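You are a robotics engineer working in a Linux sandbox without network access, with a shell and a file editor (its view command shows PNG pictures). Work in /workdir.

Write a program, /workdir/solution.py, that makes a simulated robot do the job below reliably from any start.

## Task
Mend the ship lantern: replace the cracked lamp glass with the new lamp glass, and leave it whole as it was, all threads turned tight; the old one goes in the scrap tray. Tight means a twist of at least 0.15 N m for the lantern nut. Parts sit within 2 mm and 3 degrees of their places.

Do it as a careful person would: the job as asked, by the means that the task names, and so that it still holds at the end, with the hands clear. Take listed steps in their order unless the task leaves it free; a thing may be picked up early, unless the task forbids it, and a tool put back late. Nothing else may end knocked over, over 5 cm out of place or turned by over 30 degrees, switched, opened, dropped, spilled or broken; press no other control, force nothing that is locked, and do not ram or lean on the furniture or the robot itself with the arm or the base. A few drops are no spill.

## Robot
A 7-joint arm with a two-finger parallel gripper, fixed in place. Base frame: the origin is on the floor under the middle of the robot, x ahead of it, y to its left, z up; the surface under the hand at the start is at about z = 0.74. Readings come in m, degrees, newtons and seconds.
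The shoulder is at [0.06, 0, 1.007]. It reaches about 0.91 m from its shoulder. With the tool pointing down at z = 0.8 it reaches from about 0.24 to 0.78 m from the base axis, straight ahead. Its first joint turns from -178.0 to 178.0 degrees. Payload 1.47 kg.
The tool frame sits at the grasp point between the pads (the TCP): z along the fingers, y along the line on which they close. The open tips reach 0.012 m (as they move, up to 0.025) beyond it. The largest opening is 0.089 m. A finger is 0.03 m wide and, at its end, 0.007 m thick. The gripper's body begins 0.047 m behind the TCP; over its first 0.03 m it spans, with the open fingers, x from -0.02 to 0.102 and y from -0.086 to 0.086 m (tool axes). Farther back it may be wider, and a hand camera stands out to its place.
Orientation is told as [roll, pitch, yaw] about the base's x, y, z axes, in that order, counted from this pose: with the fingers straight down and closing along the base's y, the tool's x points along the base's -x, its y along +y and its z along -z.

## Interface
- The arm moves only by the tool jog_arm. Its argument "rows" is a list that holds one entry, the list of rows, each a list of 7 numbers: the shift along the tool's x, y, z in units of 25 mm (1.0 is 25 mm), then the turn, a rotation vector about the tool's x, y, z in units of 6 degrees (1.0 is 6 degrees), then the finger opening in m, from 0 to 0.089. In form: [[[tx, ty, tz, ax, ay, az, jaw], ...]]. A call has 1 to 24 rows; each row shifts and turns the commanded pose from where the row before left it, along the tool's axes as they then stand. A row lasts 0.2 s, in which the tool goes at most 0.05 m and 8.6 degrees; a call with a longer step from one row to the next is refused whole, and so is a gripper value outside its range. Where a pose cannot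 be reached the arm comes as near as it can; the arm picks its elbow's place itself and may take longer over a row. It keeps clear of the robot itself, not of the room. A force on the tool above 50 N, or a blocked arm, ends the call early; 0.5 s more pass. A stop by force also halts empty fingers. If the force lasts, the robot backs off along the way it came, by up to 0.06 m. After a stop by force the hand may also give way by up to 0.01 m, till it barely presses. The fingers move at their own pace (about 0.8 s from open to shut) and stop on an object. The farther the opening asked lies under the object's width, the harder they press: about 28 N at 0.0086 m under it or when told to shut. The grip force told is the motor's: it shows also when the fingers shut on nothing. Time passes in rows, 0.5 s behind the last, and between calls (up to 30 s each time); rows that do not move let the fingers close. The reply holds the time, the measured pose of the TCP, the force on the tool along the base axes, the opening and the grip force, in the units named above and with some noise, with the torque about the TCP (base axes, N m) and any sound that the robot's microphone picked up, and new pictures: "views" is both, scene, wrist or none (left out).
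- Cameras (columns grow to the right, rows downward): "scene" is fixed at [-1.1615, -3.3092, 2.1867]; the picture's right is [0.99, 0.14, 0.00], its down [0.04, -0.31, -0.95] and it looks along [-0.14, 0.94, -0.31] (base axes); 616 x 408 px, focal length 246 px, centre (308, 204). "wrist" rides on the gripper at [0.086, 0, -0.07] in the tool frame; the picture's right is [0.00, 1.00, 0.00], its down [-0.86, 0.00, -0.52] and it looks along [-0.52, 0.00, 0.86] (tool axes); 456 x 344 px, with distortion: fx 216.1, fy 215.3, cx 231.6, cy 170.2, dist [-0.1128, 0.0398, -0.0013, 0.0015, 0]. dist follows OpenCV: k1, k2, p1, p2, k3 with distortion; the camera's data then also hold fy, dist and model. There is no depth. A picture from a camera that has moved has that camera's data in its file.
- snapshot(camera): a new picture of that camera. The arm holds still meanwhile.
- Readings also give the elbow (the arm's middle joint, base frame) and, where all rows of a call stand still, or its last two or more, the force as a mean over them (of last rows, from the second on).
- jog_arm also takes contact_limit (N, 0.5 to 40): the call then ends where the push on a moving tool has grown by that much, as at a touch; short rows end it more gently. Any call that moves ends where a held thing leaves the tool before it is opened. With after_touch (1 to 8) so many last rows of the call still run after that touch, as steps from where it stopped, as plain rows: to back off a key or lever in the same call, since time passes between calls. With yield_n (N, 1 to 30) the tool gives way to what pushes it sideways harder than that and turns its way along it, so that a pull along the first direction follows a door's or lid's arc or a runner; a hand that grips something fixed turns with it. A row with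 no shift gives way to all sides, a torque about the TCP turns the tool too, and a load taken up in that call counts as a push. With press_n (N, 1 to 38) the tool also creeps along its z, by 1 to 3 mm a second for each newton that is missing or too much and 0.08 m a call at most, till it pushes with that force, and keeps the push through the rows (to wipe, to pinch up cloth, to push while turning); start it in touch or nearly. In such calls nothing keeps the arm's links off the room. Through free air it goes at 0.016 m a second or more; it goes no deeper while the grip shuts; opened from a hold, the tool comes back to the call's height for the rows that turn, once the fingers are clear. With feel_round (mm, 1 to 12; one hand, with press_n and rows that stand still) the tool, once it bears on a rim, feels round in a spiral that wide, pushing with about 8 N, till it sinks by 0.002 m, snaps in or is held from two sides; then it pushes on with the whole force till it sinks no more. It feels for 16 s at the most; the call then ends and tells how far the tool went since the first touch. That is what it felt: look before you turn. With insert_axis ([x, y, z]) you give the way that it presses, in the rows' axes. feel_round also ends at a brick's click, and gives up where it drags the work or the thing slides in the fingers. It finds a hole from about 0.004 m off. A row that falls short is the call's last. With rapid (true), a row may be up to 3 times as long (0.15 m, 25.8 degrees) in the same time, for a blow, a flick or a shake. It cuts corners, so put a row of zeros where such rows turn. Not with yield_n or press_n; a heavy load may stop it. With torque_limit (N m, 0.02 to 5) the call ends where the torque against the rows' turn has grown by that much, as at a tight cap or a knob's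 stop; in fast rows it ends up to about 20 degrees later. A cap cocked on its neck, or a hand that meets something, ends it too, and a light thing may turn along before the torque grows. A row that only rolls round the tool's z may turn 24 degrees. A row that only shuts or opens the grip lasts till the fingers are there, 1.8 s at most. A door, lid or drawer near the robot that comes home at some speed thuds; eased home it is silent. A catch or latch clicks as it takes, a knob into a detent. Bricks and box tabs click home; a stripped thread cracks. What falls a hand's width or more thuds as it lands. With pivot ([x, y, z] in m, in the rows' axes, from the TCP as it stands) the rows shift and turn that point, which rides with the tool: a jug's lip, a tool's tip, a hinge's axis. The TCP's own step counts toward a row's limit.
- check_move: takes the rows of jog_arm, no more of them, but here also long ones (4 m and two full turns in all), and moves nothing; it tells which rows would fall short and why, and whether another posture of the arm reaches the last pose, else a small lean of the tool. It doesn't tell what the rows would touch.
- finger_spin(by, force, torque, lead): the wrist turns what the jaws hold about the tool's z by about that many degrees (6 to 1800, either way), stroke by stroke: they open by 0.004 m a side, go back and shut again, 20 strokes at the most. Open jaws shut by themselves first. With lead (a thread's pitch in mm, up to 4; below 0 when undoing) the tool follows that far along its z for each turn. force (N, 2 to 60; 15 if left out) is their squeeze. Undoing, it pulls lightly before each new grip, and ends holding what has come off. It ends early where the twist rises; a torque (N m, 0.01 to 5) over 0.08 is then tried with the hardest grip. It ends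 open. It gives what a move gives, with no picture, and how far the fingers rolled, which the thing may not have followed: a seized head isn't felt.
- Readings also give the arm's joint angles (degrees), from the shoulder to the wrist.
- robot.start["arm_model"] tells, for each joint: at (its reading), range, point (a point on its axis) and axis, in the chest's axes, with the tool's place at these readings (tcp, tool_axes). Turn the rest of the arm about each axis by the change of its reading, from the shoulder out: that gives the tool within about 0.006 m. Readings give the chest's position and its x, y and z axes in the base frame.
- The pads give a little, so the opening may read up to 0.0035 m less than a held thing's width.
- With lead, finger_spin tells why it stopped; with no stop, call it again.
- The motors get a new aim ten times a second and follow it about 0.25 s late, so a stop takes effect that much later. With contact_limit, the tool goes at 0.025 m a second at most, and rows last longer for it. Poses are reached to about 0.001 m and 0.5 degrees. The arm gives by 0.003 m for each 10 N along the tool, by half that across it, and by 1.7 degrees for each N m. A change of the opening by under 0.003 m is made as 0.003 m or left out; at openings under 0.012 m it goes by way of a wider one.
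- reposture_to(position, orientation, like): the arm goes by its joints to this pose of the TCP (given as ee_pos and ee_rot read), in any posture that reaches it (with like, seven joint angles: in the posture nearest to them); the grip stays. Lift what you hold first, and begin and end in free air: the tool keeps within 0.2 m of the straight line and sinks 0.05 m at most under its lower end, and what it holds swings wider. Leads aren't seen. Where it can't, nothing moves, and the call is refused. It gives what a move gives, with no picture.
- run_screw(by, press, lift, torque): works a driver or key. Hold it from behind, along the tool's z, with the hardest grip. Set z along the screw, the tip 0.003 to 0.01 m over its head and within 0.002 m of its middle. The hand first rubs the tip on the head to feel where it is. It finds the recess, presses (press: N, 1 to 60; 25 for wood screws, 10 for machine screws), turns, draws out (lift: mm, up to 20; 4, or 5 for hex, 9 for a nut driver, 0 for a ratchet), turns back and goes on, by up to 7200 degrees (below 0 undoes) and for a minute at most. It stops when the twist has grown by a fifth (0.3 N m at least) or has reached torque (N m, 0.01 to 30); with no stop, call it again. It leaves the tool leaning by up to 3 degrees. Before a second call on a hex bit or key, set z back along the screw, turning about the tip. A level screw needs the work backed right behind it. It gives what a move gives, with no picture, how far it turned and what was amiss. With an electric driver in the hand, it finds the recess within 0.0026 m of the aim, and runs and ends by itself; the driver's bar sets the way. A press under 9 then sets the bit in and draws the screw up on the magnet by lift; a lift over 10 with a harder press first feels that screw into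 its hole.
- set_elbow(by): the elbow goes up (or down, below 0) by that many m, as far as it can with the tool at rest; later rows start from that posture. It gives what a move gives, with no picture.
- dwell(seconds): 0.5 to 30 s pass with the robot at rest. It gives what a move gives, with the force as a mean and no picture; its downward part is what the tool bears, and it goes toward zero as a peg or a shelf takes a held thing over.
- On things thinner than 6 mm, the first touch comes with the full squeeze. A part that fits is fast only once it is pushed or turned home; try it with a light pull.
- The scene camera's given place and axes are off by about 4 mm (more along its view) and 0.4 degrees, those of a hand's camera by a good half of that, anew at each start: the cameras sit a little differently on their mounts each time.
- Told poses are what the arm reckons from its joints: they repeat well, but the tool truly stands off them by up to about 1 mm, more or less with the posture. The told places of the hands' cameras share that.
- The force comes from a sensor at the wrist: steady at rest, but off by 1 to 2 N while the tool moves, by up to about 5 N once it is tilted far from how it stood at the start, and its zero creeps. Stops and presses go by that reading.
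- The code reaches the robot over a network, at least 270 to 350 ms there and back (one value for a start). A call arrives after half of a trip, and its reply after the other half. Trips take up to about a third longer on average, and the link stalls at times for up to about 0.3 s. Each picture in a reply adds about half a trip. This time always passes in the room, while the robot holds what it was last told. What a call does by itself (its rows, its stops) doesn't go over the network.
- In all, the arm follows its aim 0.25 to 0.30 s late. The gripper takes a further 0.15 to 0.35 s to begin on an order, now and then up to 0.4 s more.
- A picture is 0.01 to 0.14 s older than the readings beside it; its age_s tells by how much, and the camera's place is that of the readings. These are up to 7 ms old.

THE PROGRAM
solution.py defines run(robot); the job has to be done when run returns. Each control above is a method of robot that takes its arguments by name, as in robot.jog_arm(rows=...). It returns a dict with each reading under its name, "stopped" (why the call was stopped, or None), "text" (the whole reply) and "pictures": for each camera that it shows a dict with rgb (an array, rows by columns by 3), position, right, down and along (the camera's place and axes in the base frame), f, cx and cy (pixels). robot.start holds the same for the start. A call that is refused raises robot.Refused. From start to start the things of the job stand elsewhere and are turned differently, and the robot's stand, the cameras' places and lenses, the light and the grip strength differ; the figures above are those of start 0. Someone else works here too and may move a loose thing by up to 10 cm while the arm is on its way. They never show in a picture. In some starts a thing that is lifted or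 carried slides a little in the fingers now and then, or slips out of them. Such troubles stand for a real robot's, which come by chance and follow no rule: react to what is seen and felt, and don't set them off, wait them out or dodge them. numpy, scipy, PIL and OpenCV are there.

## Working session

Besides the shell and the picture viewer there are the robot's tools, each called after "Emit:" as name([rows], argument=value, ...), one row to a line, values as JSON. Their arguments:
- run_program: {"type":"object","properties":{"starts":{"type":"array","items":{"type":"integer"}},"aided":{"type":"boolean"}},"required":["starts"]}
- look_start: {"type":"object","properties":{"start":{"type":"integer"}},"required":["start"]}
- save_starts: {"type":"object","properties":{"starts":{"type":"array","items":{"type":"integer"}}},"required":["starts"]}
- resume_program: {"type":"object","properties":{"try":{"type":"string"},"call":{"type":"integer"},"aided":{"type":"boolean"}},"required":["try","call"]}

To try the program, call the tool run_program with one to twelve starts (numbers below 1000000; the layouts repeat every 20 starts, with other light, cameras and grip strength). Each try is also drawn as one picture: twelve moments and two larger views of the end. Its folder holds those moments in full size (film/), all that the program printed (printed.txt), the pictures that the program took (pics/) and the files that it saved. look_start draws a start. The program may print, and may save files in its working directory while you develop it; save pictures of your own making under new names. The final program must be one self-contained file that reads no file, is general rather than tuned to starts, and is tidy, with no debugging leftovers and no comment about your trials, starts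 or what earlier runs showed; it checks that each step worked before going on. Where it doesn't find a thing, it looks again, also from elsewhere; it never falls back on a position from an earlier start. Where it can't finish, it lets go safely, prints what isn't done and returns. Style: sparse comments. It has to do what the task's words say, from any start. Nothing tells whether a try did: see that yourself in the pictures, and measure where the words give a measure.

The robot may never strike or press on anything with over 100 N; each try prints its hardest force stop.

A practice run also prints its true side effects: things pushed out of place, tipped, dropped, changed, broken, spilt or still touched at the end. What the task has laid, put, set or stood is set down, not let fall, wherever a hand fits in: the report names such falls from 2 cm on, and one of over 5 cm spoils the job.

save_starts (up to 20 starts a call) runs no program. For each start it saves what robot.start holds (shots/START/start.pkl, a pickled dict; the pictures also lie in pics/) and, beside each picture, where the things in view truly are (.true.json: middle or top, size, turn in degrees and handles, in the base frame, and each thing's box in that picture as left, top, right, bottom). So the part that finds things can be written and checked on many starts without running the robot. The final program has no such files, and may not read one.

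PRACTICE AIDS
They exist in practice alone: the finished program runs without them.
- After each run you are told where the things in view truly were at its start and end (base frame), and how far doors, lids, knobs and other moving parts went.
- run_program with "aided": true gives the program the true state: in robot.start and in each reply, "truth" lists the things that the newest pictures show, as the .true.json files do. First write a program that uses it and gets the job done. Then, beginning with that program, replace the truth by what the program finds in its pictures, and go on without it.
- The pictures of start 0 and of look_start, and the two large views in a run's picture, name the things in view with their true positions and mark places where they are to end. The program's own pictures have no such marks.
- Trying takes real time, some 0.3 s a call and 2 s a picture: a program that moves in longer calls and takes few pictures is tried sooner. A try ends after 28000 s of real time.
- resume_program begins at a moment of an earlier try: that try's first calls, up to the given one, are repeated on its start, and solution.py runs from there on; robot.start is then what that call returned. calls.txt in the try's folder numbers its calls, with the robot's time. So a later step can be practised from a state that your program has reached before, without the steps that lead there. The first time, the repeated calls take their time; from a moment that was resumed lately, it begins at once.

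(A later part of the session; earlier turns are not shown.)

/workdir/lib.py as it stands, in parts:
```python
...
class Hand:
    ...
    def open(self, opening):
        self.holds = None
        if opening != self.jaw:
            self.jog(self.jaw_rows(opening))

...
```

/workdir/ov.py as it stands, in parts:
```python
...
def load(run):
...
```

```bash
cd /workdir; cat src_shapes.py src_vision.py; cat lg.py; ls runs
```

```text
def slab(x, y, radius, zs):
    """Corners of a block with rounded uprights."""
    corner = drum(*[(radius, z) for z in zs])[::4]
    return np.concatenate([corner + middle for middle in block((radius - x, x - radius), (radius - y, y - radius), (0,))])


def lies(tilts, headings, turns=(0,)):
    return [frame(yaw=h, pitch=t) @ frame(yaw=turn) for t in tilts for h in headings for turn in turns]


class Shape:
    """Convex solids: outline ones give edges, filling ones only hide. Holes and creases are edges on its top.

    rests are the ways in which it may come to lie.
    """

    def __init__(self, colour, outline, filling=(), holes=(), creases=(), rests=()):
        self.colour, self.rests = colour, rests
        self.outline, self.holes, self.creases = list(outline), list(holes), list(creases)
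        self.solids = self.outline + list(filling)
        self.corners = np.concatenate(self.solids)
        self.height = self.corners[:, 2].max()
        self.radius = np.linalg.norm(self.corners[:, :2], axis=1).max()
        self.middle = UP * self.height / 2

    def joined(self, bodies):
        outline, filling = list(self.outline), self.solids[len(self.outline):]
        for shape, pose in bodies:
            for solid in shape.solids:
                gives_edges = shape.colour == self.colour and any(solid is s for s in shape.outline)
                (outline if gives_edges else filling).append(place(pose, solid))
        return Shape(self.colour, outline, filling)


RODS = (-53, 53)
ROD_TOP = 0.118
THREAD = 0.006
PITCH = 0.001
TRAY_FLOOR = 0.004
TRAY_INSIDE = (0.066, 0.056)
BASE_TOP = 0.0233
END_OVER_END = frame((0, 0, 0.075), pitch=180)
GLASS_SEAT = frame((0, 0, 0.024))
HOOD_SEAT = frame((0, 0, 0.093))
NUT_SEATS = [frame((x / 1000, 0, 0.104)) for x in RODS]

LANTERN = Shape(
    "brass",
    [drum((65.7, 0), (65.7, 8.4)), drum((61.5, 8.4), (61.5, 23.3))]
    + [drum((2.5, 23), (2.5, 118), x=x) for x in RODS]
    + [drum((6.2, 94.8), (6.2, 98.7), x=x) for x in RODS],
    filling=[drum((32, 23), (32, 30)), drum((13, 23), (13, 62)), drum((1, 62), (1, 68))])
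HOOD = Shape(
    "brass",
    [drum((12.8, 24), (12.8, 45)), drum((15.9, 45.5), (15.9, 46.7), (0.5, 52.7)), block(RODS, (-8.2, 8.2), (6.5, 10))]
    + [drum((9.1, 6.5), (9.1, 10), x=x) for x in RODS],
    filling=[drum((24, 0), (24, 6)), drum((34.8, 6), (34.8, 10.7), (12.8, 24))],
    rests=lies([0], range(0, 180, 10)) + lies([25], range(0, 360, 45), range(0, 180, 30))
    + lies([115], range(0, 360, 20), (65, 90, 115)))
NUT = Shape("brass", [drum((11.8, 2.6), (11.8, 14)), drum((7, 0), (7, 2.6))], holes=[drum((2.8, 14))],
            creases=[drum((11.8, 14))], rests=lies([0, 180], [0]) + lies([90], range(0, 360, 30)))
GLASS = Shape("red", [drum((27.6, 0), (28.2, 9), (28.6, 25), (28.6, 50), (28.2, 66), (27.6, 75))],
              rests=lies([0], [0]) + lies([25, 65], range(0, 360, 30)) + lies([90], range(0, 180, 15)))
TRAY = Shape("blue", [slab(70, 60, 8, (25, 28))], filling=[slab(70, 60, 8, (0, 25))])

PALM = block((-25, 38), (-60, 60), (-60, -44))
GRIPPER_BODY = [block((-21, 102), (-65, 65), (-77, -47)), block((-50, 110), (-65, 65), (-200, -77))]


def tip_length(opening):
    """How far the finger tips reach beyond the TCP."""
    return np.interp(opening, [0, 0.025, 0.04, 0.056, 0.07, 0.089], [0.0245, 0.0253, 0.0243, 0.0219, 0.0187, 0.0123])


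def fingers(opening):
    half, tip = opening * 500, tip_length(opening) * 1000
    solids = []
    for side in (-1, 1):
        solids += [block((-16, 16), (side * (half - 0.5), side * (half + 7.5)), (tip - 50, tip + 0.5)),
                   block((-16, 16), (side * half, side * (half + 11)), (tip - 50, tip - 17)),
                   np.r_[block((-18, 18), (side * (half + 2), side * (half + 20)), (tip - 52, tip - 38)),
                         block((-18, 18), (side * 12, side * max(62, half + 42)), (-50, -45))]]
    return solids


SKY = 2.5


def ramp(value, low, high):
    return np.clip((value - low) / (high - low), 0, 1).astype(np.float32)


def chroma(rgb):
    soft = cv2.GaussianBlur(rgb.astype(np.float32), (0, 0), 0.8) + 6
    return np.log(soft[..., 0] / soft[..., 1]), np.log(soft[..., 2] / soft[..., 1]), soft


class Camera:
    """The wrist camera: its place on the hand, its error there and the colour of the table."""

    def __init__(self, picture, tool):
        told = frame(picture["position"])
        told[:3, :3] = Rotation.from_matrix(np.c_[picture["right"], picture["down"], picture["along"]]).as_matrix()
        self.mount = inverse(tool) @ told
        self.error = np.zeros(6)
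        red, blue, _ = chroma(picture["rgb"])
        rows, columns = red.shape
        middle = np.s_[rows // 10:rows // 2, columns // 4:columns * 2 // 3]
        self.table_colour = np.median(red[middle]), np.median(blue[middle])


class View:
    """One picture, freed of distortion, with a map of how brassy, red, blue or table-like it is."""

    BORDER = 30

    def __init__(self, camera, picture, tool, opening):
        self.camera, self.tool = camera, tool
        self.told = tool @ camera.mount
        self.focus = np.array([picture["f"], picture.get("fy", picture["f"])])
        self.centre = np.array([picture["cx"], picture["cy"]]) + self.BORDER
        lens = np.array([[self.focus[0], 0, picture["cx"]], [0, self.focus[1], picture["cy"]], [0, 0, 1]])
        ideal = lens.copy()
        ideal[:2, 2] = self.centre
        rows, columns = picture["rgb"].shape[:2]
        size = (columns + 2 * self.BORDER, rows + 2 * self.BORDER)
        distortion = np.array(picture.get("dist", np.zeros(5)), float)
        xs, ys = cv2.initUndistortRectifyMap(lens, distortion, None, ideal, size, cv2.CV_32FC1)
        rgb = cv2.remap(picture["rgb"], xs, ys, cv2.INTER_CUBIC, borderMode=cv2.BORDER_REPLICATE)
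        self.clear = (xs > 2) & (xs < columns - 3) & (ys > 2) & (ys < rows - 3)
        self.clear &= ~self.cover([(Shape(None, fingers(opening) + [PALM]), self.tool)])

        red, blue, self.rgb = chroma(rgb)
        red, blue = red - camera.table_colour[0], blue - camera.table_colour[1]
        lit = ramp(self.rgb.max(axis=2), 25, 40)
        glare = ramp(self.rgb[..., 0], 215, 245) * ramp(red, 0.0, 0.08)
        self.maps = {
            "brass": np.maximum(ramp(-blue, 0.15, 0.65) * ramp(0.45 - blue * 0.5 - red, -0.1, 0.1) * lit, glare),
            "red": ramp(red, 0.1, 0.45) * ramp(red + blue * 0.7, -0.05, 0.15) * lit,
            "blue": ramp(blue, 0.16, 0.32) * ramp(self.rgb[..., 2], 38, 52),
            "table": ramp(-red, -0.2, -0.1) * ramp(blue, -0.3, -0.2) * ramp(-blue, -0.5, -0.35) * lit,
        }

    @property
    def pose(self):
        return self.told @ nudge(self.camera.error)

    def project(self, points, eye=None):
        seen = place(inverse(self.pose if eye is None else eye), points)
        return seen[..., :2] / np.maximum(seen[..., 2:], 0.005) * self.focus + self.centre

    def at_height(self, pixels, z):
        pixels, eye = np.asarray(pixels, float), self.pose
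        flat = (pixels - self.centre) / self.focus
        ray = np.concatenate([flat, np.ones_like(flat[..., :1])], axis=-1) @ eye[:3, :3].T
        return eye[:3, 3] + ray * (z - eye[2, 3]) / np.minimum(ray[..., 2:], -1e-3)

    def paint(self, layer, corners, value):
        hull = cv2.convexHull(np.round(self.project(corners) * 8).astype(np.int32))
        cv2.fillConvexPoly(layer, hull, value, shift=3)

    def cover(self, bodies):
        mask = np.zeros(self.clear.shape, np.uint8)
        for shape, pose in bodies:
            for solid in shape.solids:
                self.paint(mask, place(pose, solid), 1)
        return mask > 0

    def skyline(self, bodies, colour):
        """For each pixel, the height below which an edge of this colour cannot be seen."""
        heights = np.zeros(self.clear.shape, np.float32)
        solids = [(place(pose, solid), shape.colour) for shape, pose in bodies for solid in shape.solids]
        tops = [SKY if own == colour else corners[:, 2].max() for corners, own in solids]
        for index in np.argsort(tops):
            self.paint(heights, solids[index][0], tops[index])
        return np.where(self.clear, heights, SKY)

    def table_top(self):
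        """Mask of the table top with all that stands on it."""
        count, labels, stats, _ = cv2.connectedComponentsWithStats(
            cv2.morphologyEx(np.uint8((self.maps["table"] > 0.5) & self.clear), cv2.MORPH_OPEN, np.ones((7, 7))))
        mask = np.zeros(self.clear.shape, np.uint8)
        if count > 1:
            largest = 1 + stats[1:, cv2.CC_STAT_AREA].argmax()
            cv2.fillConvexPoly(mask, cv2.convexHull(cv2.findNonZero(np.uint8(labels == largest))), 1)
        return mask > 0

    def likeness(self, shape):
        if shape.radius > 0.064 and shape.colour == "brass":
            return np.maximum(self.maps["brass"], self.maps["red"])
        return self.maps[shape.colour]

    def match(self, shape, pose, others, reach=16):
        """Slide the shape's silhouette over the picture; returns the best pose and its contrast."""
        inside = self.cover([(shape, pose)])
        if not inside.any():
            return pose, 0.0
        around = (cv2.dilate(np.uint8(inside), np.ones((9, 9))) > 0) & ~inside
        x, y, w, h = cv2.boundingRect(np.uint8(around | inside))
        middle = place(pose, shape.middle)
        valid = np.float32(self.skyline(others, shape.colour) < middle[2])
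        window = np.s_[y:y + h + 2 * reach, x:x + w + 2 * reach]
        seen, alike = (np.pad(layer, reach)[window] for layer in (valid, valid * self.likeness(shape)))
        means = []
        for mask in (inside, around):
            template = np.float32(mask[y:y + h, x:x + w])
            area = cv2.matchTemplate(seen, template, cv2.TM_CCORR)
            means.append(cv2.matchTemplate(alike, template, cv2.TM_CCORR) / np.maximum(area, 0.5 * template.sum() + 1))
        score = means[0] - means[1]
        row, column = np.unravel_index(score.argmax(), score.shape)
        moved = self.at_height(self.project(middle) + (column - reach, row - reach), middle[2])
        return shifted(pose, moved - middle), score.max()

    def blobs(self, shape, others, z):
        """Places on the table where a patch has the shape's colour and roughly its size."""
        alike = [body for body in others if body[0].colour == shape.colour]
        known = cv2.dilate(np.uint8(self.cover(alike)), np.ones((5, 5))) > 0
        mask = np.uint8((self.likeness(shape) > 0.7) & self.clear & self.table_top() & ~known)
        _, _, stats, centres = cv2.connectedComponentsWithStats(cv2.morphologyEx(mask, cv2.MORPH_CLOSE, np.ones((5, 5))))
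        places = []
        for area, centre in zip(stats[1:, cv2.CC_STAT_AREA], centres[1:]):
            if area >= 15:
                spot = self.at_height(centre, z + shape.height / 3) * (1, 1, 0) + UP * z
                if 0.15 < area / (self.cover([(shape, frame(spot))]).sum() + 1) < 2.5:
                    places.append(spot)
        return places

    def rim(self, solid, pose):
        """Points along the outline of a convex solid, with their pixels and outward normals."""
        pixels = self.project(place(pose, solid))
        order = cv2.convexHull(pixels.astype(np.float32), returnPoints=False)[:, 0]
        loop = np.append(order, order[0])
        run = np.append(0, np.cumsum(np.linalg.norm(np.diff(pixels[loop], axis=0), axis=1)))
        stops = np.linspace(0, run[-1], int(np.clip(run[-1] / 1.5, 12, 240)), endpoint=False)
        points = np.stack([np.interp(stops, run, column) for column in solid[loop].T], axis=1)
        side = np.clip(np.searchsorted(run, stops, side="right") - 1, 0, len(order) - 1)
        along = pixels[loop[side + 1]] - pixels[loop[side]]
        normals = np.c_[along[:, 1], -along[:, 0]] / (np.linalg.norm(along, axis=1)[:, None] + 1e-9)
        spots = self.project(place(pose, points))
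        normals *= np.sign(np.sum(normals * (spots - pixels.mean(axis=0)), axis=1))[:, None]
        return points, spots, normals

    def edges(self, shape, pose, others, reach):
        """Pair points of the shape's outline with the edges found within reach (pixels) of them."""
        hidden = self.skyline(others, shape.colour)
        taken = np.where(self.cover([(shape, pose)]), SKY, hidden)
        found = []
        for solids, blocked, kind in ((shape.outline, taken, "outline"), (shape.holes, hidden, "hole"),
                                      (shape.creases, hidden, "crease")):
            if not solids or (kind != "outline" and tilt(pose) > 45):
                continue
            points, spots, normals = map(np.concatenate, zip(*(self.rim(s, pose) for s in solids)))
            free = place(pose, points)[:, 2] > np.max([sample(blocked, spots + 2 * normals, SKY),
                                                       sample(blocked, spots + 4 * normals, SKY),
                                                       sample(hidden, spots - normals, SKY)], axis=0)
            if free.any():
                points, spots, normals = points[free], spots[free], normals[free]
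                offsets, weights = self.cross(spots, normals, reach, kind, shape.colour)
                found.append((points, spots + normals * offsets[:, None], normals, weights))
        return [np.concatenate(part) for part in zip(*found)]

    def cross(self, spots, normals, reach, kind, colour):
        steps = np.arange(-reach - 3, reach + 3.01, 0.5)
        line = spots[:, None] + normals[:, None] * steps[:, None]
        slope = gaussian_filter1d(sample(self.rgb, line), 1.2, axis=1, order=1, mode="nearest") * 2
        strength = np.linalg.norm(slope, axis=2)
        if kind == "outline":
            likeness = sample(self.maps[colour], line)
            gate = np.clip(np.roll(likeness, 4, axis=1) - np.roll(likeness, -4, axis=1), 0, 1)
        else:
            gate = (slope.sum(axis=2) > 0) * 1.0 if kind == "hole" else np.ones_like(strength)
        peak = (strength >= np.roll(strength, 1, axis=1)) & (strength > np.roll(strength, -1, axis=1))
        score = peak * gate * np.sqrt(strength) * np.exp(-0.5 * (steps / reach) ** 2) * (np.abs(steps) <= reach)
        rows, best = np.arange(len(spots)), np.clip(score.argmax(axis=1), 1, len(steps) - 2)
        before, top, after = (strength[rows, best + k] for k in (-1, 0, 1))
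        offsets = steps[best] + 0.25 * np.clip((after - before) / (2 * top - before - after + 1e-6), -1, 1)
        return offsets, (score[rows, best] > 0) * ramp(top, 2.5, 10) * ramp(gate[rows, best], 0.1, 0.5)


def sample(image, pixels, outside=0):
    grid = np.float32(pixels if pixels.ndim == 3 else pixels[:, None])
    values = cv2.remap(image.astype(np.float32), grid[..., 0], grid[..., 1], cv2.INTER_LINEAR, borderValue=outside)
    return values if pixels.ndim == 3 else values[:, 0]


def fit(views, shape, pose, slack, others=(), reaches=(6, 4, 3, 2, 2), camera_slack=None):
    """Fit a pose to the edges in the views; slack is how far each of its six freedoms may be off.

    With camera_slack the camera's error is fitted too. Returns the pose and the share of edges that agree.
    """
    camera = views[0].camera
    spread = np.r_[slack, np.zeros(6) if camera_slack is None else camera_slack]
    free = np.flatnonzero(spread)
    state = np.r_[np.zeros(6), camera.error]
    start, share = pose, 0.0

    def misses(values, pairs):
        body = start @ nudge(values[:6])
        return np.concatenate([
            np.sum((view.project(place(body, points), view.told @ nudge(values[6:])) - spots) * normals, axis=1)
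            for view, (points, spots, normals, _) in pairs])

    for reach in reaches:
        pairs = [(view, view.edges(shape, pose, others, reach)) for view in views]
        pairs = [pair for pair in pairs if pair[1]]
        if sum(len(found[0]) for _, found in pairs) < 12:
            return pose, 0.0
        weights = np.concatenate([found[3] for _, found in pairs])
        for _ in range(4):
            miss = misses(state, pairs)
            slopes = np.stack([misses(state + np.eye(12)[k] * 1e-5, pairs) - miss for k in free], axis=1) / 1e-5
            trust = weights / (1 + (miss / (0.25 * reach)) ** 2)
            prior = 1 / spread[free] ** 2
            state[free] -= np.linalg.solve(slopes.T * trust @ slopes + np.diag(prior),
                                           slopes.T @ (trust * miss) + prior * state[free])
        pose, camera.error = start @ nudge(state[:6]), state[6:].copy()
        share = np.mean((np.abs(misses(state, pairs)) < 1.0) & (weights > 0.2))
    return pose, share



def crossing(views, points):
    """The place nearest to the lines of sight through these points."""
    eyes = [view.pose[:3, 3] for view in views]
    rays = [(point - eye) / np.linalg.norm(point - eye) for point, eye in zip(points, eyes)]
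    across = [np.eye(3) - np.outer(ray, ray) for ray in rays]
    return np.linalg.solve(sum(across), sum(a @ eye for a, eye in zip(across, eyes)))


def fit_any_way(views, shape, near, others):
    """Fit a shape that may lie in any way near a point; returns the likeliest poses with their merits."""
    guesses = []
    for pose in shape.rests:
        middle = near
        for reach in (40, 8):
            pose = shifted(pose, middle - place(pose, shape.middle))
            poses, contrasts = zip(*(view.match(shape, pose, others, reach) for view in views))
            middle = crossing(views, [place(p, shape.middle) for p in poses])
        guesses.append((np.mean(contrasts), shifted(pose, middle - place(pose, shape.middle))))
    slack = [0.005] * 3 + [0.2, 0.2, 0.2 if shape is HOOD else 0]
    fits = [fit(views, shape, pose, slack, others, (8, 6, 4, 3, 2, 2))
            for _, pose in sorted(guesses, key=lambda guess: -guess[0])[:14]]
    return [(pose, share * np.mean([view.match(shape, pose, others, 1)[1] for view in views])) for pose, share in fits]
import sys,re
# lg.py RUN from to [nostroke]
import os
f=f'runs/{sys.argv[1]}/log.txt'
t=open(f if os.path.exists(f) else f'runs/{sys.argv[1]}/printed.txt').read().split('\n'); a,b=int(sys.argv[2]),int(sys.argv[3]); n=0
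for l in t:
    m=re.match(r'(\d+) ',l)
    if m: n=int(m.group(1))
    if a<=n<=b and l.strip():
        if len(sys.argv)>4 and re.search(sys.argv[4],l): continue
        l=re.sub(r' Mz\S+','',l).replace(', ',' ').replace('move<','').replace('check_lantern_and_grip','clg').replace('0.0000','0').replace('     ',' ')
        print(l.strip()[:170])
002_start0
003_start0
004_start0
005_start0
006_start0
007_start0
008_start0
009_start0
010_start0
011_start0
012_start0
013_start0
014_start1
014_start2
014_start3
014_start4
015_start1
015_start10
015_start11
015_start12
015_start13
015_start14
015_start3
015_start5
015_start6
015_start7
015_start8
015_start9
016_start15
016_start16
016_start17
016_start18
016_start19
016_start20
016_start22
016_start24
016_start27
016_start31
016_start34
016_start6
017_start0
017_start1
017_start18
017_start2
017_start3
017_start4
017_start5
017_start9
```

```bash
cd /workdir; for s in 0 1 18 2 3 4 5 9; do echo "== $s"; cat runs/017_start$s/printed.txt | head -40; done
```

```text
== 0
TIP new glass  call 25
EXAM pic 10 new glass (array([ 0.298, -0.367,  0.766]), 89) true ([0.297, -0.367, 0.768], 90)
EXAM pic 13 new glass (array([ 0.272, -0.345,  0.777]), 1) true ([0.272, -0.344, 0.777], 0)
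  SETTLED new glass 124.7
TIP new glass  call 61
EXAM pic 18 new glass (array([ 0.241, -0.355,  0.767]), 90) true ([0.241, -0.355, 0.768], 90)
EXAM pic 21 new glass (array([ 0.272, -0.345,  0.778]), 1) true ([0.271, -0.345, 0.777], 0)
  SETTLED new glass 214.3
TIP new glass  call 97
EXAM pic 26 new glass (array([ 0.262, -0.377,  0.767]), 89) true ([0.261, -0.377, 0.768], 90)
EXAM pic 29 new glass (array([ 0.272, -0.344,  0.776]), 0) true ([0.272, -0.344, 0.777], 180)
  SETTLED new glass 298.6
TIP new glass  call 133
EXAM pic 34 new glass (array([ 0.295, -0.37 ,  0.766]), 89) true ([0.294, -0.37, 0.768], 90)
EXAM pic 37 new glass (array([ 0.342, -0.302,  0.776]), 0) true ([0.342, -0.301, 0.777], 180)
  SETTLED new glass 386.3
== 1
TIP new glass  call 24
EXAM pic 10 new glass (array([ 0.371, -0.318,  0.767]), 90) true ([0.371, -0.318, 0.768], 90)
EXAM pic 13 new glass (array([ 0.441, -0.3  ,  0.778]), 0) true ([0.441, -0.3, 0.777], 0)
  SETTLED new glass 116.9
TIP new glass  call 60
EXAM pic 18 new glass (array([ 0.36 , -0.329,  0.767]), 90) true ([0.361, -0.329, 0.768], 90)
EXAM pic 21 new glass (array([ 0.443, -0.301,  0.778]), 0) true ([0.443, -0.301, 0.777], 0)
  SETTLED new glass 204.0
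TIP new glass  call 96
EXAM pic 26 new glass (array([ 0.333, -0.338,  0.767]), 90) true ([0.333, -0.338, 0.768], 90)
EXAM pic 29 new glass (array([ 0.339, -0.307,  0.777]), 0) true ([0.339, -0.307, 0.777], 180)
  SETTLED new glass 290.2
TIP new glass  call 132
EXAM pic 34 new glass (array([ 0.366, -0.327,  0.767]), 90) true ([0.365, -0.327, 0.768], 90)
EXAM pic 37 new glass (array([ 0.337, -0.305,  0.778]), 0) true ([0.337, -0.305, 0.777], 0)
  SETTLED new glass 380.3
== 18
Traceback (most recent call last):
  File "solution.py", line 1485, in run
    _run(Spy(robot))
    ~~~~^^^^^^^^^^^^
  File "solution.py", line 1382, in run
    repair.work()
    ~~~~~~~~~~~^^
  File "solution.py", line 1476, in _work
    if SCENARIO: return SCENARIO(self)
  File "solution.py", line 1531, in SCENARIO
    for _ in range(2): _tip(job, job.hood); _settle(job, job.hood)
  File "solution.py", line 1508, in _tip
    if rounds == 0: job.pick_up(part, leans=(-30,) if part.shape is not NUT else (-20,))
  File "solution.py", line 915, in pick_up
    self.check_grip(self.look())
    ~~~~~~~~~~~~~~~^^^^^^^^^^^^^
  File "solution.py", line 1442, in _check_grip
    if np.linalg.norm(d[:3, 3]) > 0.0025 or tilt(d) > 2: print('SLID', self.held.name, 'call', self.robot.n, np.round(d[:3, 3] * 1000, 1), round(tilt(
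AttributeError: 'Repair' object has no attribute 'robot'
== 2
TIP new glass  call 25
EXAM pic 10 new glass (array([ 0.269, -0.395,  0.767]), 90) true ([0.27, -0.395, 0.768], 90)
EXAM pic 13 new glass (array([ 0.207, -0.437,  0.778]), 1) true ([0.207, -0.437, 0.777], 0)
  SETTLED new glass 121.7
TIP new glass  call 61
EXAM pic 18 new glass (array([ 0.272, -0.389,  0.767]), 89) true ([0.272, -0.388, 0.768], 90)
EXAM pic 21 new glass (array([ 0.209, -0.43 ,  0.778]), 0) true ([0.209, -0.43, 0.777], 0)
  SETTLED new glass 202.3
TIP new glass  call 97
EXAM pic 26 new glass (array([ 0.282, -0.377,  0.767]), 90) true ([0.282, -0.377, 0.768], 90)
  trouble the fingers did not get round the new glass call 113
EXAM pic 29 new glass (array([ 0.282, -0.378,  0.768]), 90) true ([0.282, -0.377, 0.768], 90)
  trouble the new glass did not come to rest call 129
EXAM pic 32 new glass (array([ 0.223, -0.422,  0.778]), 1) true ([0.223, -0.422, 0.777], 0)
  SETTLED new glass 313.1
stopped because the fingers did not get round the new glass. Not done: the cracked glass is not in the tray; the new glass is not fitted; the hood is 
== 3
TIP nut  call 54
EXAM pic 14 nut (array([ 0.43 , -0.337,  0.752]), 89) true ([0.43, -0.337, 0.752], 90)
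EXAM pic 17 nut (array([ 0.416, -0.366,  0.747]), 2) true ([0.416, -0.366, 0.747], 0)
  SETTLED nut 204.7
TIP nut flip call 90
EXAM pic 22 nut (array([ 0.429, -0.335,  0.752]), 90) true ([0.429, -0.335, 0.752], 90)
EXAM pic 25 nut (array([ 0.416, -0.366,  0.747]), 180) true None
EXAM pic 28 nut (array([ 0.414, -0.364,  0.752]), 87) true ([0.414, -0.363, 0.752], 90)
  trouble the nut did not come to rest call 146
EXAM pic 31 nut (array([ 0.392, -0.362,  0.747]), 2) true ([0.392, -0.362, 0.747], 0)
  SETTLED nut 371.7
TIP nut  call 167
EXAM pic 36 nut (array([ 0.432, -0.346,  0.751]), 89) true ([0.433, -0.346, 0.752], 90)
EXAM pic 39 nut (array([ 0.395, -0.369,  0.747]), 1) true ([0.395, -0.369, 0.747], 0)
  SETTLED nut 452.3
== 4
Traceback (most recent call last):
  File "solution.py", line 1485, in run
    _run(Spy(robot))
    ~~~~^^^^^^^^^^^^
  File "solution.py", line 1382, in run
    repair.work()
    ~~~~~~~~~~~^^
  File "solution.py", line 1476, in _work
    if SCENARIO: return SCENARIO(self)
  File "solution.py", line 1525, in SCENARIO
    for _ in range(4): _tip(job, job.new); _settle(job, job.new)
  File "solution.py", line 1508, in _tip
    if rounds == 0: job.pick_up(part, leans=(-30,) if part.shape is not NUT else (-20,))
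  File "solution.py", line 915, in pick_up
    self.check_grip(self.look())
    ~~~~~~~~~~~~~~~^^^^^^^^^^^^^
  File "solution.py", line 1442, in _check_grip
    if np.linalg.norm(d[:3, 3]) > 0.0025 or tilt(d) > 2: print('SLID', self.held.name, 'call', self.robot.n, np.round(d[:3, 3] * 1000, 1), round(tilt(
AttributeError: 'Repair' object has no attribute 'robot'
== 5
Traceback (most recent call last):
  File "solution.py", line 1485, in run
    _run(Spy(robot))
    ~~~~^^^^^^^^^^^^
  File "solution.py", line 1382, in run
    repair.work()
    ~~~~~~~~~~~^^
  File "solution.py", line 1476, in _work
    if SCENARIO: return SCENARIO(self)
  File "solution.py", line 1531, in SCENARIO
    for _ in range(2): _tip(job, job.hood); _settle(job, job.hood)
  File "solution.py", line 1508, in _tip
    if rounds == 0: job.pick_up(part, leans=(-30,) if part.shape is not NUT else (-20,))
  File "solution.py", line 915, in pick_up
    self.check_grip(self.look())
    ~~~~~~~~~~~~~~~^^^^^^^^^^^^^
  File "solution.py", line 1442, in _check_grip
    if np.linalg.norm(d[:3, 3]) > 0.0025 or tilt(d) > 2: print('SLID', self.held.name, 'call', self.robot.n, np.round(d[:3, 3] * 1000, 1), round(tilt(
AttributeError: 'Repair' object has no attribute 'robot'
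== 9
TIP nut  call 55
EXAM pic 14 nut (array([ 0.262, -0.546,  0.752]), 90) true ([0.262, -0.545, 0.752], 90)
EXAM pic 17 nut (array([ 0.244, -0.55 ,  0.752]), 161) true ([0.244, -0.549, 0.747], 0)
  trouble stopped in row 20: the arm was blocked (forearm on something outside); the commanded pose is now the measured one call 91
  trouble stopped in row 2: the arm was blocked (forearm on something outside); the commanded pose is now the measured one call 93
  trouble stopped in row 2: the arm was blocked (forearm on something outside); the commanded pose is now the measured one call 95
  FAILED nut 230.8
stopped because scenario. Not done: the cracked glass is not in the tray; the new glass is not fitted; the hood is not refitted; a nut is not tightene
```

```bash
cd /workdir; python3 - <<'E'
import pickle,numpy as np
s=pickle.load(open('shots/0/start.pkl','rb'))
np.set_printoptions(precision=4,suppress=True)
for k,v in s['arm_model'].items(): print(k,np.array(v) if not isinstance(v,str) else v)
print(s.keys())
print(s['text'])
E
```

```text
at [-66.27  -3.44  -1.18  95.27  -0.07  88.13 112.58]
range [[-175.  175.]
 [-116.  118.]
 [-175.  175.]
 [  -3.  181.]
 [-175.  175.]
 [ -95.  178.]
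 [-175.  175.]]
point [[ 0.06    0.      0.    ]
 [ 0.06    0.      0.    ]
 [ 0.0529  0.0161  0.2925]
 [ 0.073  -0.0323  0.2956]
 [ 0.2052 -0.3508  0.3621]
 [ 0.2052 -0.3508  0.3621]
 [ 0.2344 -0.421   0.2652]]
axis [[ 0.      0.      1.    ]
 [ 0.9154  0.4025  0.    ]
 [-0.0241  0.0549  0.9982]
 [ 0.9235  0.3836  0.0012]
 [ 0.3834 -0.923  -0.032 ]
 [ 0.9235  0.3836  0.    ]
 [ 0.0002 -0.0006 -1.    ]]
slides [False False False False False False False]
tcp [ 0.2344 -0.4211  0.1154]
tool_axes [[-1.      0.0004 -0.0002]
 [ 0.0004  1.     -0.0006]
 [ 0.0002 -0.0006 -1.    ]]
dict_keys(['stopped', 'text', 'time', 'ee_pos', 'ee_rot', 'force', 'moment', 'grip_width', 'finger_force', 'joint angles', 'elbow', 'chest position', 'chest axes', 'pictures', 'arm_model'])
time: 0.0
ee_pos: [0.2343, -0.4212, 1.1224]
ee_rot: [0.0, 0.0, 0.0]
force: [-0.1, 0.1, 0.0]
moment: [-0.02, -0.01, 0.0]
grip_width: 0.0888
finger_force: 0.0
joint angles: [-66.3, -3.4, -1.2, 95.3, -0.1, 88.1, 112.6]
elbow: [0.073, -0.0321, 1.3029]
chest position: [0.0, -0.0, 1.007]
chest axes: [[1.0, -0.0002, 0.0], [0.0002, 1.0, 0.0], [0.0, 0.0, 1.0]]
```

```bash
cd /workdir; python3 lg.py 017_start2 76 145 'fit |TRUE|inhand' | cut -c1-230 | sed 's/F\[[^]]*\]//' 
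```

```text
76 172s feel_down<take<retrieve [0.2592 -0.3618 0.7731] [0.0 40.7 115.1]  w0.0756/0 J[-151 43 76 154 -141 36 108]
77 174s grip<take<retrieve [0.259 -0.3616 0.7731] [0.1 40.6 115.1]  w0.0553/27 J[-151 43 76 154 -141 36 108]
78 176s rise<take<retrieve [0.2594 -0.3616 0.7897] [0.1 40.6 115.1]  w0.0553/27 J[-154 40 80 154 -137 33 107]
79 179s travel<carry_over<park [0.2035 -0.4269 0.8412] [0.1 -39.9 108.6]  w0.0553/26 J[-111 55 58 84 -32 105 25]
80 183s feel_down<set_down<park [0.2034 -0.427 0.8116] [0.1 -39.7 108.6]  w0.0553/27 J[-110 57 56 85 -33 102 25] TOUCH
81 186s open<let_go<set_down [0.2034 -0.427 0.8116] [0.1 -39.8 108.6]  w0.0763/0 J[-110 57 56 85 -33 102 25]
82 187s rise<set_down<park [0.2035 -0.4264 0.8467] [0.1 -39.7 108.6]  w0.0763/0 J[-110 54 57 84 -30 105 24]
83 189s open<survey_views<search [0.2036 -0.4265 0.8464] [0.0 -40.2 108.7]  w0.0889/0 J[-110 54 57 83 -30 105 24]
84 192s travel<survey_views<search [0.2399 -0.5296 1.0703] [0.1 26.9 108.6]  w0.0889/0 J[-164 26 104 112 -37 51 25]
85 PIC 19 survey_views<search<retrieve [0.2397 -0.5297 1.0703] w0.0889 
86 197s travel<look_round<search [0.2145 -0.4436 0.9103] [-0.2 0.1 -150.8]  w0.0889/0 J[-148 51 94 118 -53 76 -62]
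87 PIC 20 look_round<search<retrieve [0.2146 -0.4438 0.9104] w0.0889 
88 201s roll_to<look_round<search [0.2147 -0.444 0.9102] [0.0 0.1 8.8]  w0.0889/0 J[-139 11 70 122 -13 55 110]
89 PIC 21 look_round<search<retrieve [0.2148 -0.4443 0.9106] w0.0889 
EXAM pic 21 new glass (array([ 0.209 -0.43   0.778]) 0) true ([0.209 -0.43 0.777] 0)
SETTLED new glass 202.3
90 206s open<pick_up<_tip [0.2148 -0.4443 0.9106] [0.1 0.1 9.1]  w0.0759/0 J[-139 11 70 122 -13 55 110]
91 210s travel<pick_up<_tip [0.2103 -0.4349 0.8499] [0.1 -30.2 104.7]  w0.0759/0 J[-118 50 63 93 -32 94 29]
92 PIC 22 pick_up<_tip<SCENARIO [0.2107 -0.4347 0.8504] w0.0759 
93 212s take<pick_up<_tip [0.2102 -0.4349 0.8421] [0.4 -30.1 104.7]  w0.0759/0 J[-118 51 63 93 -34 94 30]
94 214s feel_down<take<pick_up [0.2106 -0.4344 0.8099] [0.4 -30.1 104.7]  w0.0759/0 J[-117 53 61 94 -35 90 30]
95 216s grip<take<pick_up [0.2104 -0.4345 0.81] [0.4 -30.1 104.7]  w0.0553/26 J[-117 53 61 94 -35 90 30]
96 218s rise<take<pick_up [0.21 -0.4346 0.826] [0.4 -30.1 104.6]  w0.0553/27 J[-117 52 61 94 -34 92 29]
97 PIC 23 pick_up<_tip<SCENARIO [0.2101 -0.4345 0.8258] w0.0553 
TIP new glass  call 97
98 223s travel<_tip<SCENARIO [0.251 -0.3678 0.8087] [0.1 59.6 157.9]  w0.0553/27 J[-165 69 58 142 -126 -6 22]
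99 228s feel_down<_tip<SCENARIO [0.2508 -0.368 0.7738] [0.2 59.5 157.9]  w0.0553/27 J[-164 76 54 139 -129 -3 19]
100 229s open<let_go<_tip [0.2513 -0.3678 0.7743] [0.4 59.8 158.2]  w0.0756/0 J[-164 76 54 139 -129 -3 19]
101 231s rise<_tip<SCENARIO [0.2513 -0.3672 0.8342] [0.4 59.8 158.2]  w0.0756/0 J[-166 64 61 144 -121 -8 23]
102 233s open<survey_views<search [0.2513 -0.3672 0.834] [0.4 59.8 158.2]  w0.0886/0 J[-166 64 61 144 -122 -8 23]
103 237s travel<survey_views<search [0.3659 -0.4687 1.0695] [0.2 27.2 123.0]  w0.0886/0 J[-49 25 -14 66 -172 -62 175]
104 PIC 24 survey_views<search<retrieve [0.366 -0.4687 1.0695] w0.0886 
105 242s travel<look_round<search [0.2781 -0.376 0.9102] [0.0 -0.3 -139.8]  w0.0886/0 J[-42 27 -25 93 -168 -62 70]
106 PIC 25 look_round<search<retrieve [0.2782 -0.376 0.9101] w0.0886 
107 246s roll_to<look_round<search [0.2773 -0.3758 0.9097] [-0.3 0.3 69.6]  w0.0886/0 J[-11 73 -99 102 -108 -95 175]  ['out of reach approached as far as 
108 PIC 26 look_round<search<retrieve [0.277 -0.3759 0.9096] w0.0886 
EXAM pic 26 new glass (array([ 0.282 -0.377  0.767]) 90) true ([0.282 -0.377 0.768] 90)
109 251s open<retrieve<_settle [0.2769 -0.3758 0.9096] [-0.3 0.2 69.7]  w0.0756/0 J[-11 73 -99 102 -108 -95 175]
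110 252s travel<retrieve<_settle [0.2757 -0.3753 0.9086] [-0.3 0.2 69.7]  w0.0756/0 J[-11 73 -99 102 -108 -95 175]  ['out of reach approached as far as the
111 253s take<retrieve<_settle [0.2757 -0.3753 0.9086] [-0.3 0.2 69.2]  w0.0756/0 J[-11 73 -99 102 -108 -95 175]  ['out of reach approached as far as the a
112 254s feel_down<take<retrieve [0.2744 -0.3741 0.9078] [-0.5 -0.5 68.7]  w0.0756/0 J[-12 73 -99 102 -108 -95 175]  ['out of reach approached as far as th
113 256s feel_down<take<retrieve [0.2672 -0.3786 0.8986] [-5.1 -2.9 64.5]  w0.0756/0 J[-13 71 -97 106 -105 -94 175]  ['out of reach approached as far as t
trouble the fingers did not get round the new glass call 113
114 258s open<get_clear<_settle [0.2671 -0.3786 0.8986] [-5.1 -2.9 64.6]  w0.0886/0 J[-13 71 -97 106 -105 -94 175]
115 259s rise<get_clear<_settle [0.2658 -0.3788 0.9073] [-5.0 -2.9 64.5]  w0.0886/0 J[-14 70 -97 105 -106 -95 175]  ['out of reach approached as far as the 
116 262s travel<survey_views<search [0.3676 -0.4675 1.0707] [0.2 26.9 123.8]  w0.0886/0 J[-18 52 -94 71 -110 -83 142]
117 PIC 27 survey_views<search<retrieve [0.3676 -0.4675 1.0706] w0.0886 
118 267s travel<look_round<search [0.2776 -0.3746 0.91] [0.0 0.2 -139.7]  w0.0886/0 J[-17 40 -67 96 -141 -70 46]
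119 PIC 28 look_round<search<retrieve [0.2776 -0.3749 0.9102] w0.0886 
120 270s roll_to<look_round<search [0.2767 -0.3744 0.9104] [-0.3 0.1 69.5]  w0.0886/0 J[-11 72 -99 102 -109 -95 175]  ['out of reach approached as far as 
121 PIC 29 look_round<search<retrieve [0.2767 -0.3744 0.9104] w0.0886 
EXAM pic 29 new glass (array([ 0.282 -0.378  0.768]) 90) true ([0.282 -0.377 0.768] 90)
122 275s open<retrieve<_settle [0.2767 -0.3744 0.9104] [-0.3 0.1 69.5]  w0.0756/0 J[-11 72 -99 102 -109 -94 175]
123 278s travel<retrieve<_settle [0.2534 -0.3661 0.8368] [-0.2 39.8 158.3]  w0.0756/0 J[-24 45 -72 142 -80 -76 36]
124 280s take<retrieve<_settle [0.2533 -0.3662 0.8367] [-0.3 39.8 158.2]  w0.0756/0 J[-24 45 -72 142 -80 -76 36]
125 283s feel_down<take<retrieve [0.253 -0.3664 0.774] [-0.3 39.8 158.2]  w0.0756/0 J[-34 50 -58 142 -71 -74 27]
126 285s grip<take<retrieve [0.2531 -0.3664 0.7741] [-0.3 39.8 158.2]  w0.0542/26 J[-34 50 -58 142 -71 -75 26]
127 286s rise<take<retrieve [0.2531 -0.3662 0.7905] [-0.3 39.7 158.2]  w0.0542/26 J[-32 48 -61 142 -74 -74 29]
128 290s travel<carry_over<park [0.211 -0.4186 0.843] [-0.1 -28.0 116.1]  w0.0542/26 J[-58 65 -30 53 -160 -95 162]  ['out of reach approached as far as t
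129 292s feel_down<set_down<park [0.2107 -0.4186 0.8406] [0.2 -28.9 115.5]  w0.0542/26 J[-65 64 -10 51 -175 -95 172]  ['out of reach approached as far as
trouble the new glass did not come to rest call 129
130 293s rise<get_clear<_settle [0.2104 -0.4182 0.8432] [0.2 -28.9 115.5]  w0.0542/26 J[-65 64 -10 51 -175 -95 172]  ['out of reach approached as far as 
131 294s travel<carry_over<park [0.2104 -0.4136 0.8452] [0.1 -29.4 115.6]  w0.0542/26 J[-65 62 -10 53 -175 -94 172]  ['out of reach approached as far as 
132 296s feel_down<set_down<park [0.2113 -0.4063 0.8399] [-0.2 -31.0 115.2]  w0.0542/26 J[-65 63 -10 54 -174 -95 172]  ['out of reach approached as far a
133 298s feel_down<set_down<park [0.2126 -0.4005 0.8341] [0.1 -32.1 114.5]  w0.0542/26 J[-64 63 -10 55 -174 -94 173]
134 299s open<let_go<set_down [0.2126 -0.4005 0.834] [0.1 -32.1 114.5]  w0.0759/0 J[-64 63 -10 55 -174 -94 173]
135 300s rise<set_down<park [0.2126 -0.4003 0.8351] [0.1 -32.1 114.5]  w0.0759/0 J[-64 63 -10 55 -174 -94 173]  ['out of reach approached as far as the a
136 302s open<survey_views<search [0.2126 -0.4002 0.835] [0.1 -32.1 114.5]  w0.0889/0 J[-64 63 -10 55 -174 -94 173]
137 303s travel<survey_views<search [0.212 -0.398 0.8453] [0.1 -32.1 114.6]  w0.0889/0 J[-64 61 -11 56 -174 -95 172]  ['out of reach approached as far as
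138 PIC 30 survey_views<search<retrieve [0.2119 -0.3981 0.8453] w0.0889 
139 308s travel<look_round<search [0.2393 -0.4099 0.9109] [-0.1 0.2 -146.5]  w0.0889/0 J[-44 31 -33 90 -162 -65 65]
140 PIC 31 look_round<search<retrieve [0.2389 -0.4102 0.9108] w0.0889 
141 312s roll_to<look_round<search [0.2384 -0.4097 0.9107] [-0.3 0.2 65.3]  w0.0889/0 J[-20 72 -98 97 -108 -95 175]  ['out of reach approached as far as th
142 PIC 32 look_round<search<retrieve [0.2379 -0.4097 0.9108] w0.0889 
EXAM pic 32 new glass (array([ 0.223 -0.422  0.778]) 1) true ([0.223 -0.422 0.777] 0)
SETTLED new glass 313.1
143 317s open<pick_up<_tip [0.2379 -0.4097 0.9108] [-0.4 0.0 65.4]  w0.0759/0 J[-20 72 -97 97 -109 -95 175]
144 319s travel<pick_up<_tip [0.2241 -0.4221 0.8589] [-0.3 -25.0 99.0]  w0.0759/0 J[-58 62 -32 55 -152 -95 175]  ['out of reach approached as far as the 
145 PIC 33 pick_up<_tip<SCENARIO [0.2243 -0.4218 0.8586] w0.0759 
```

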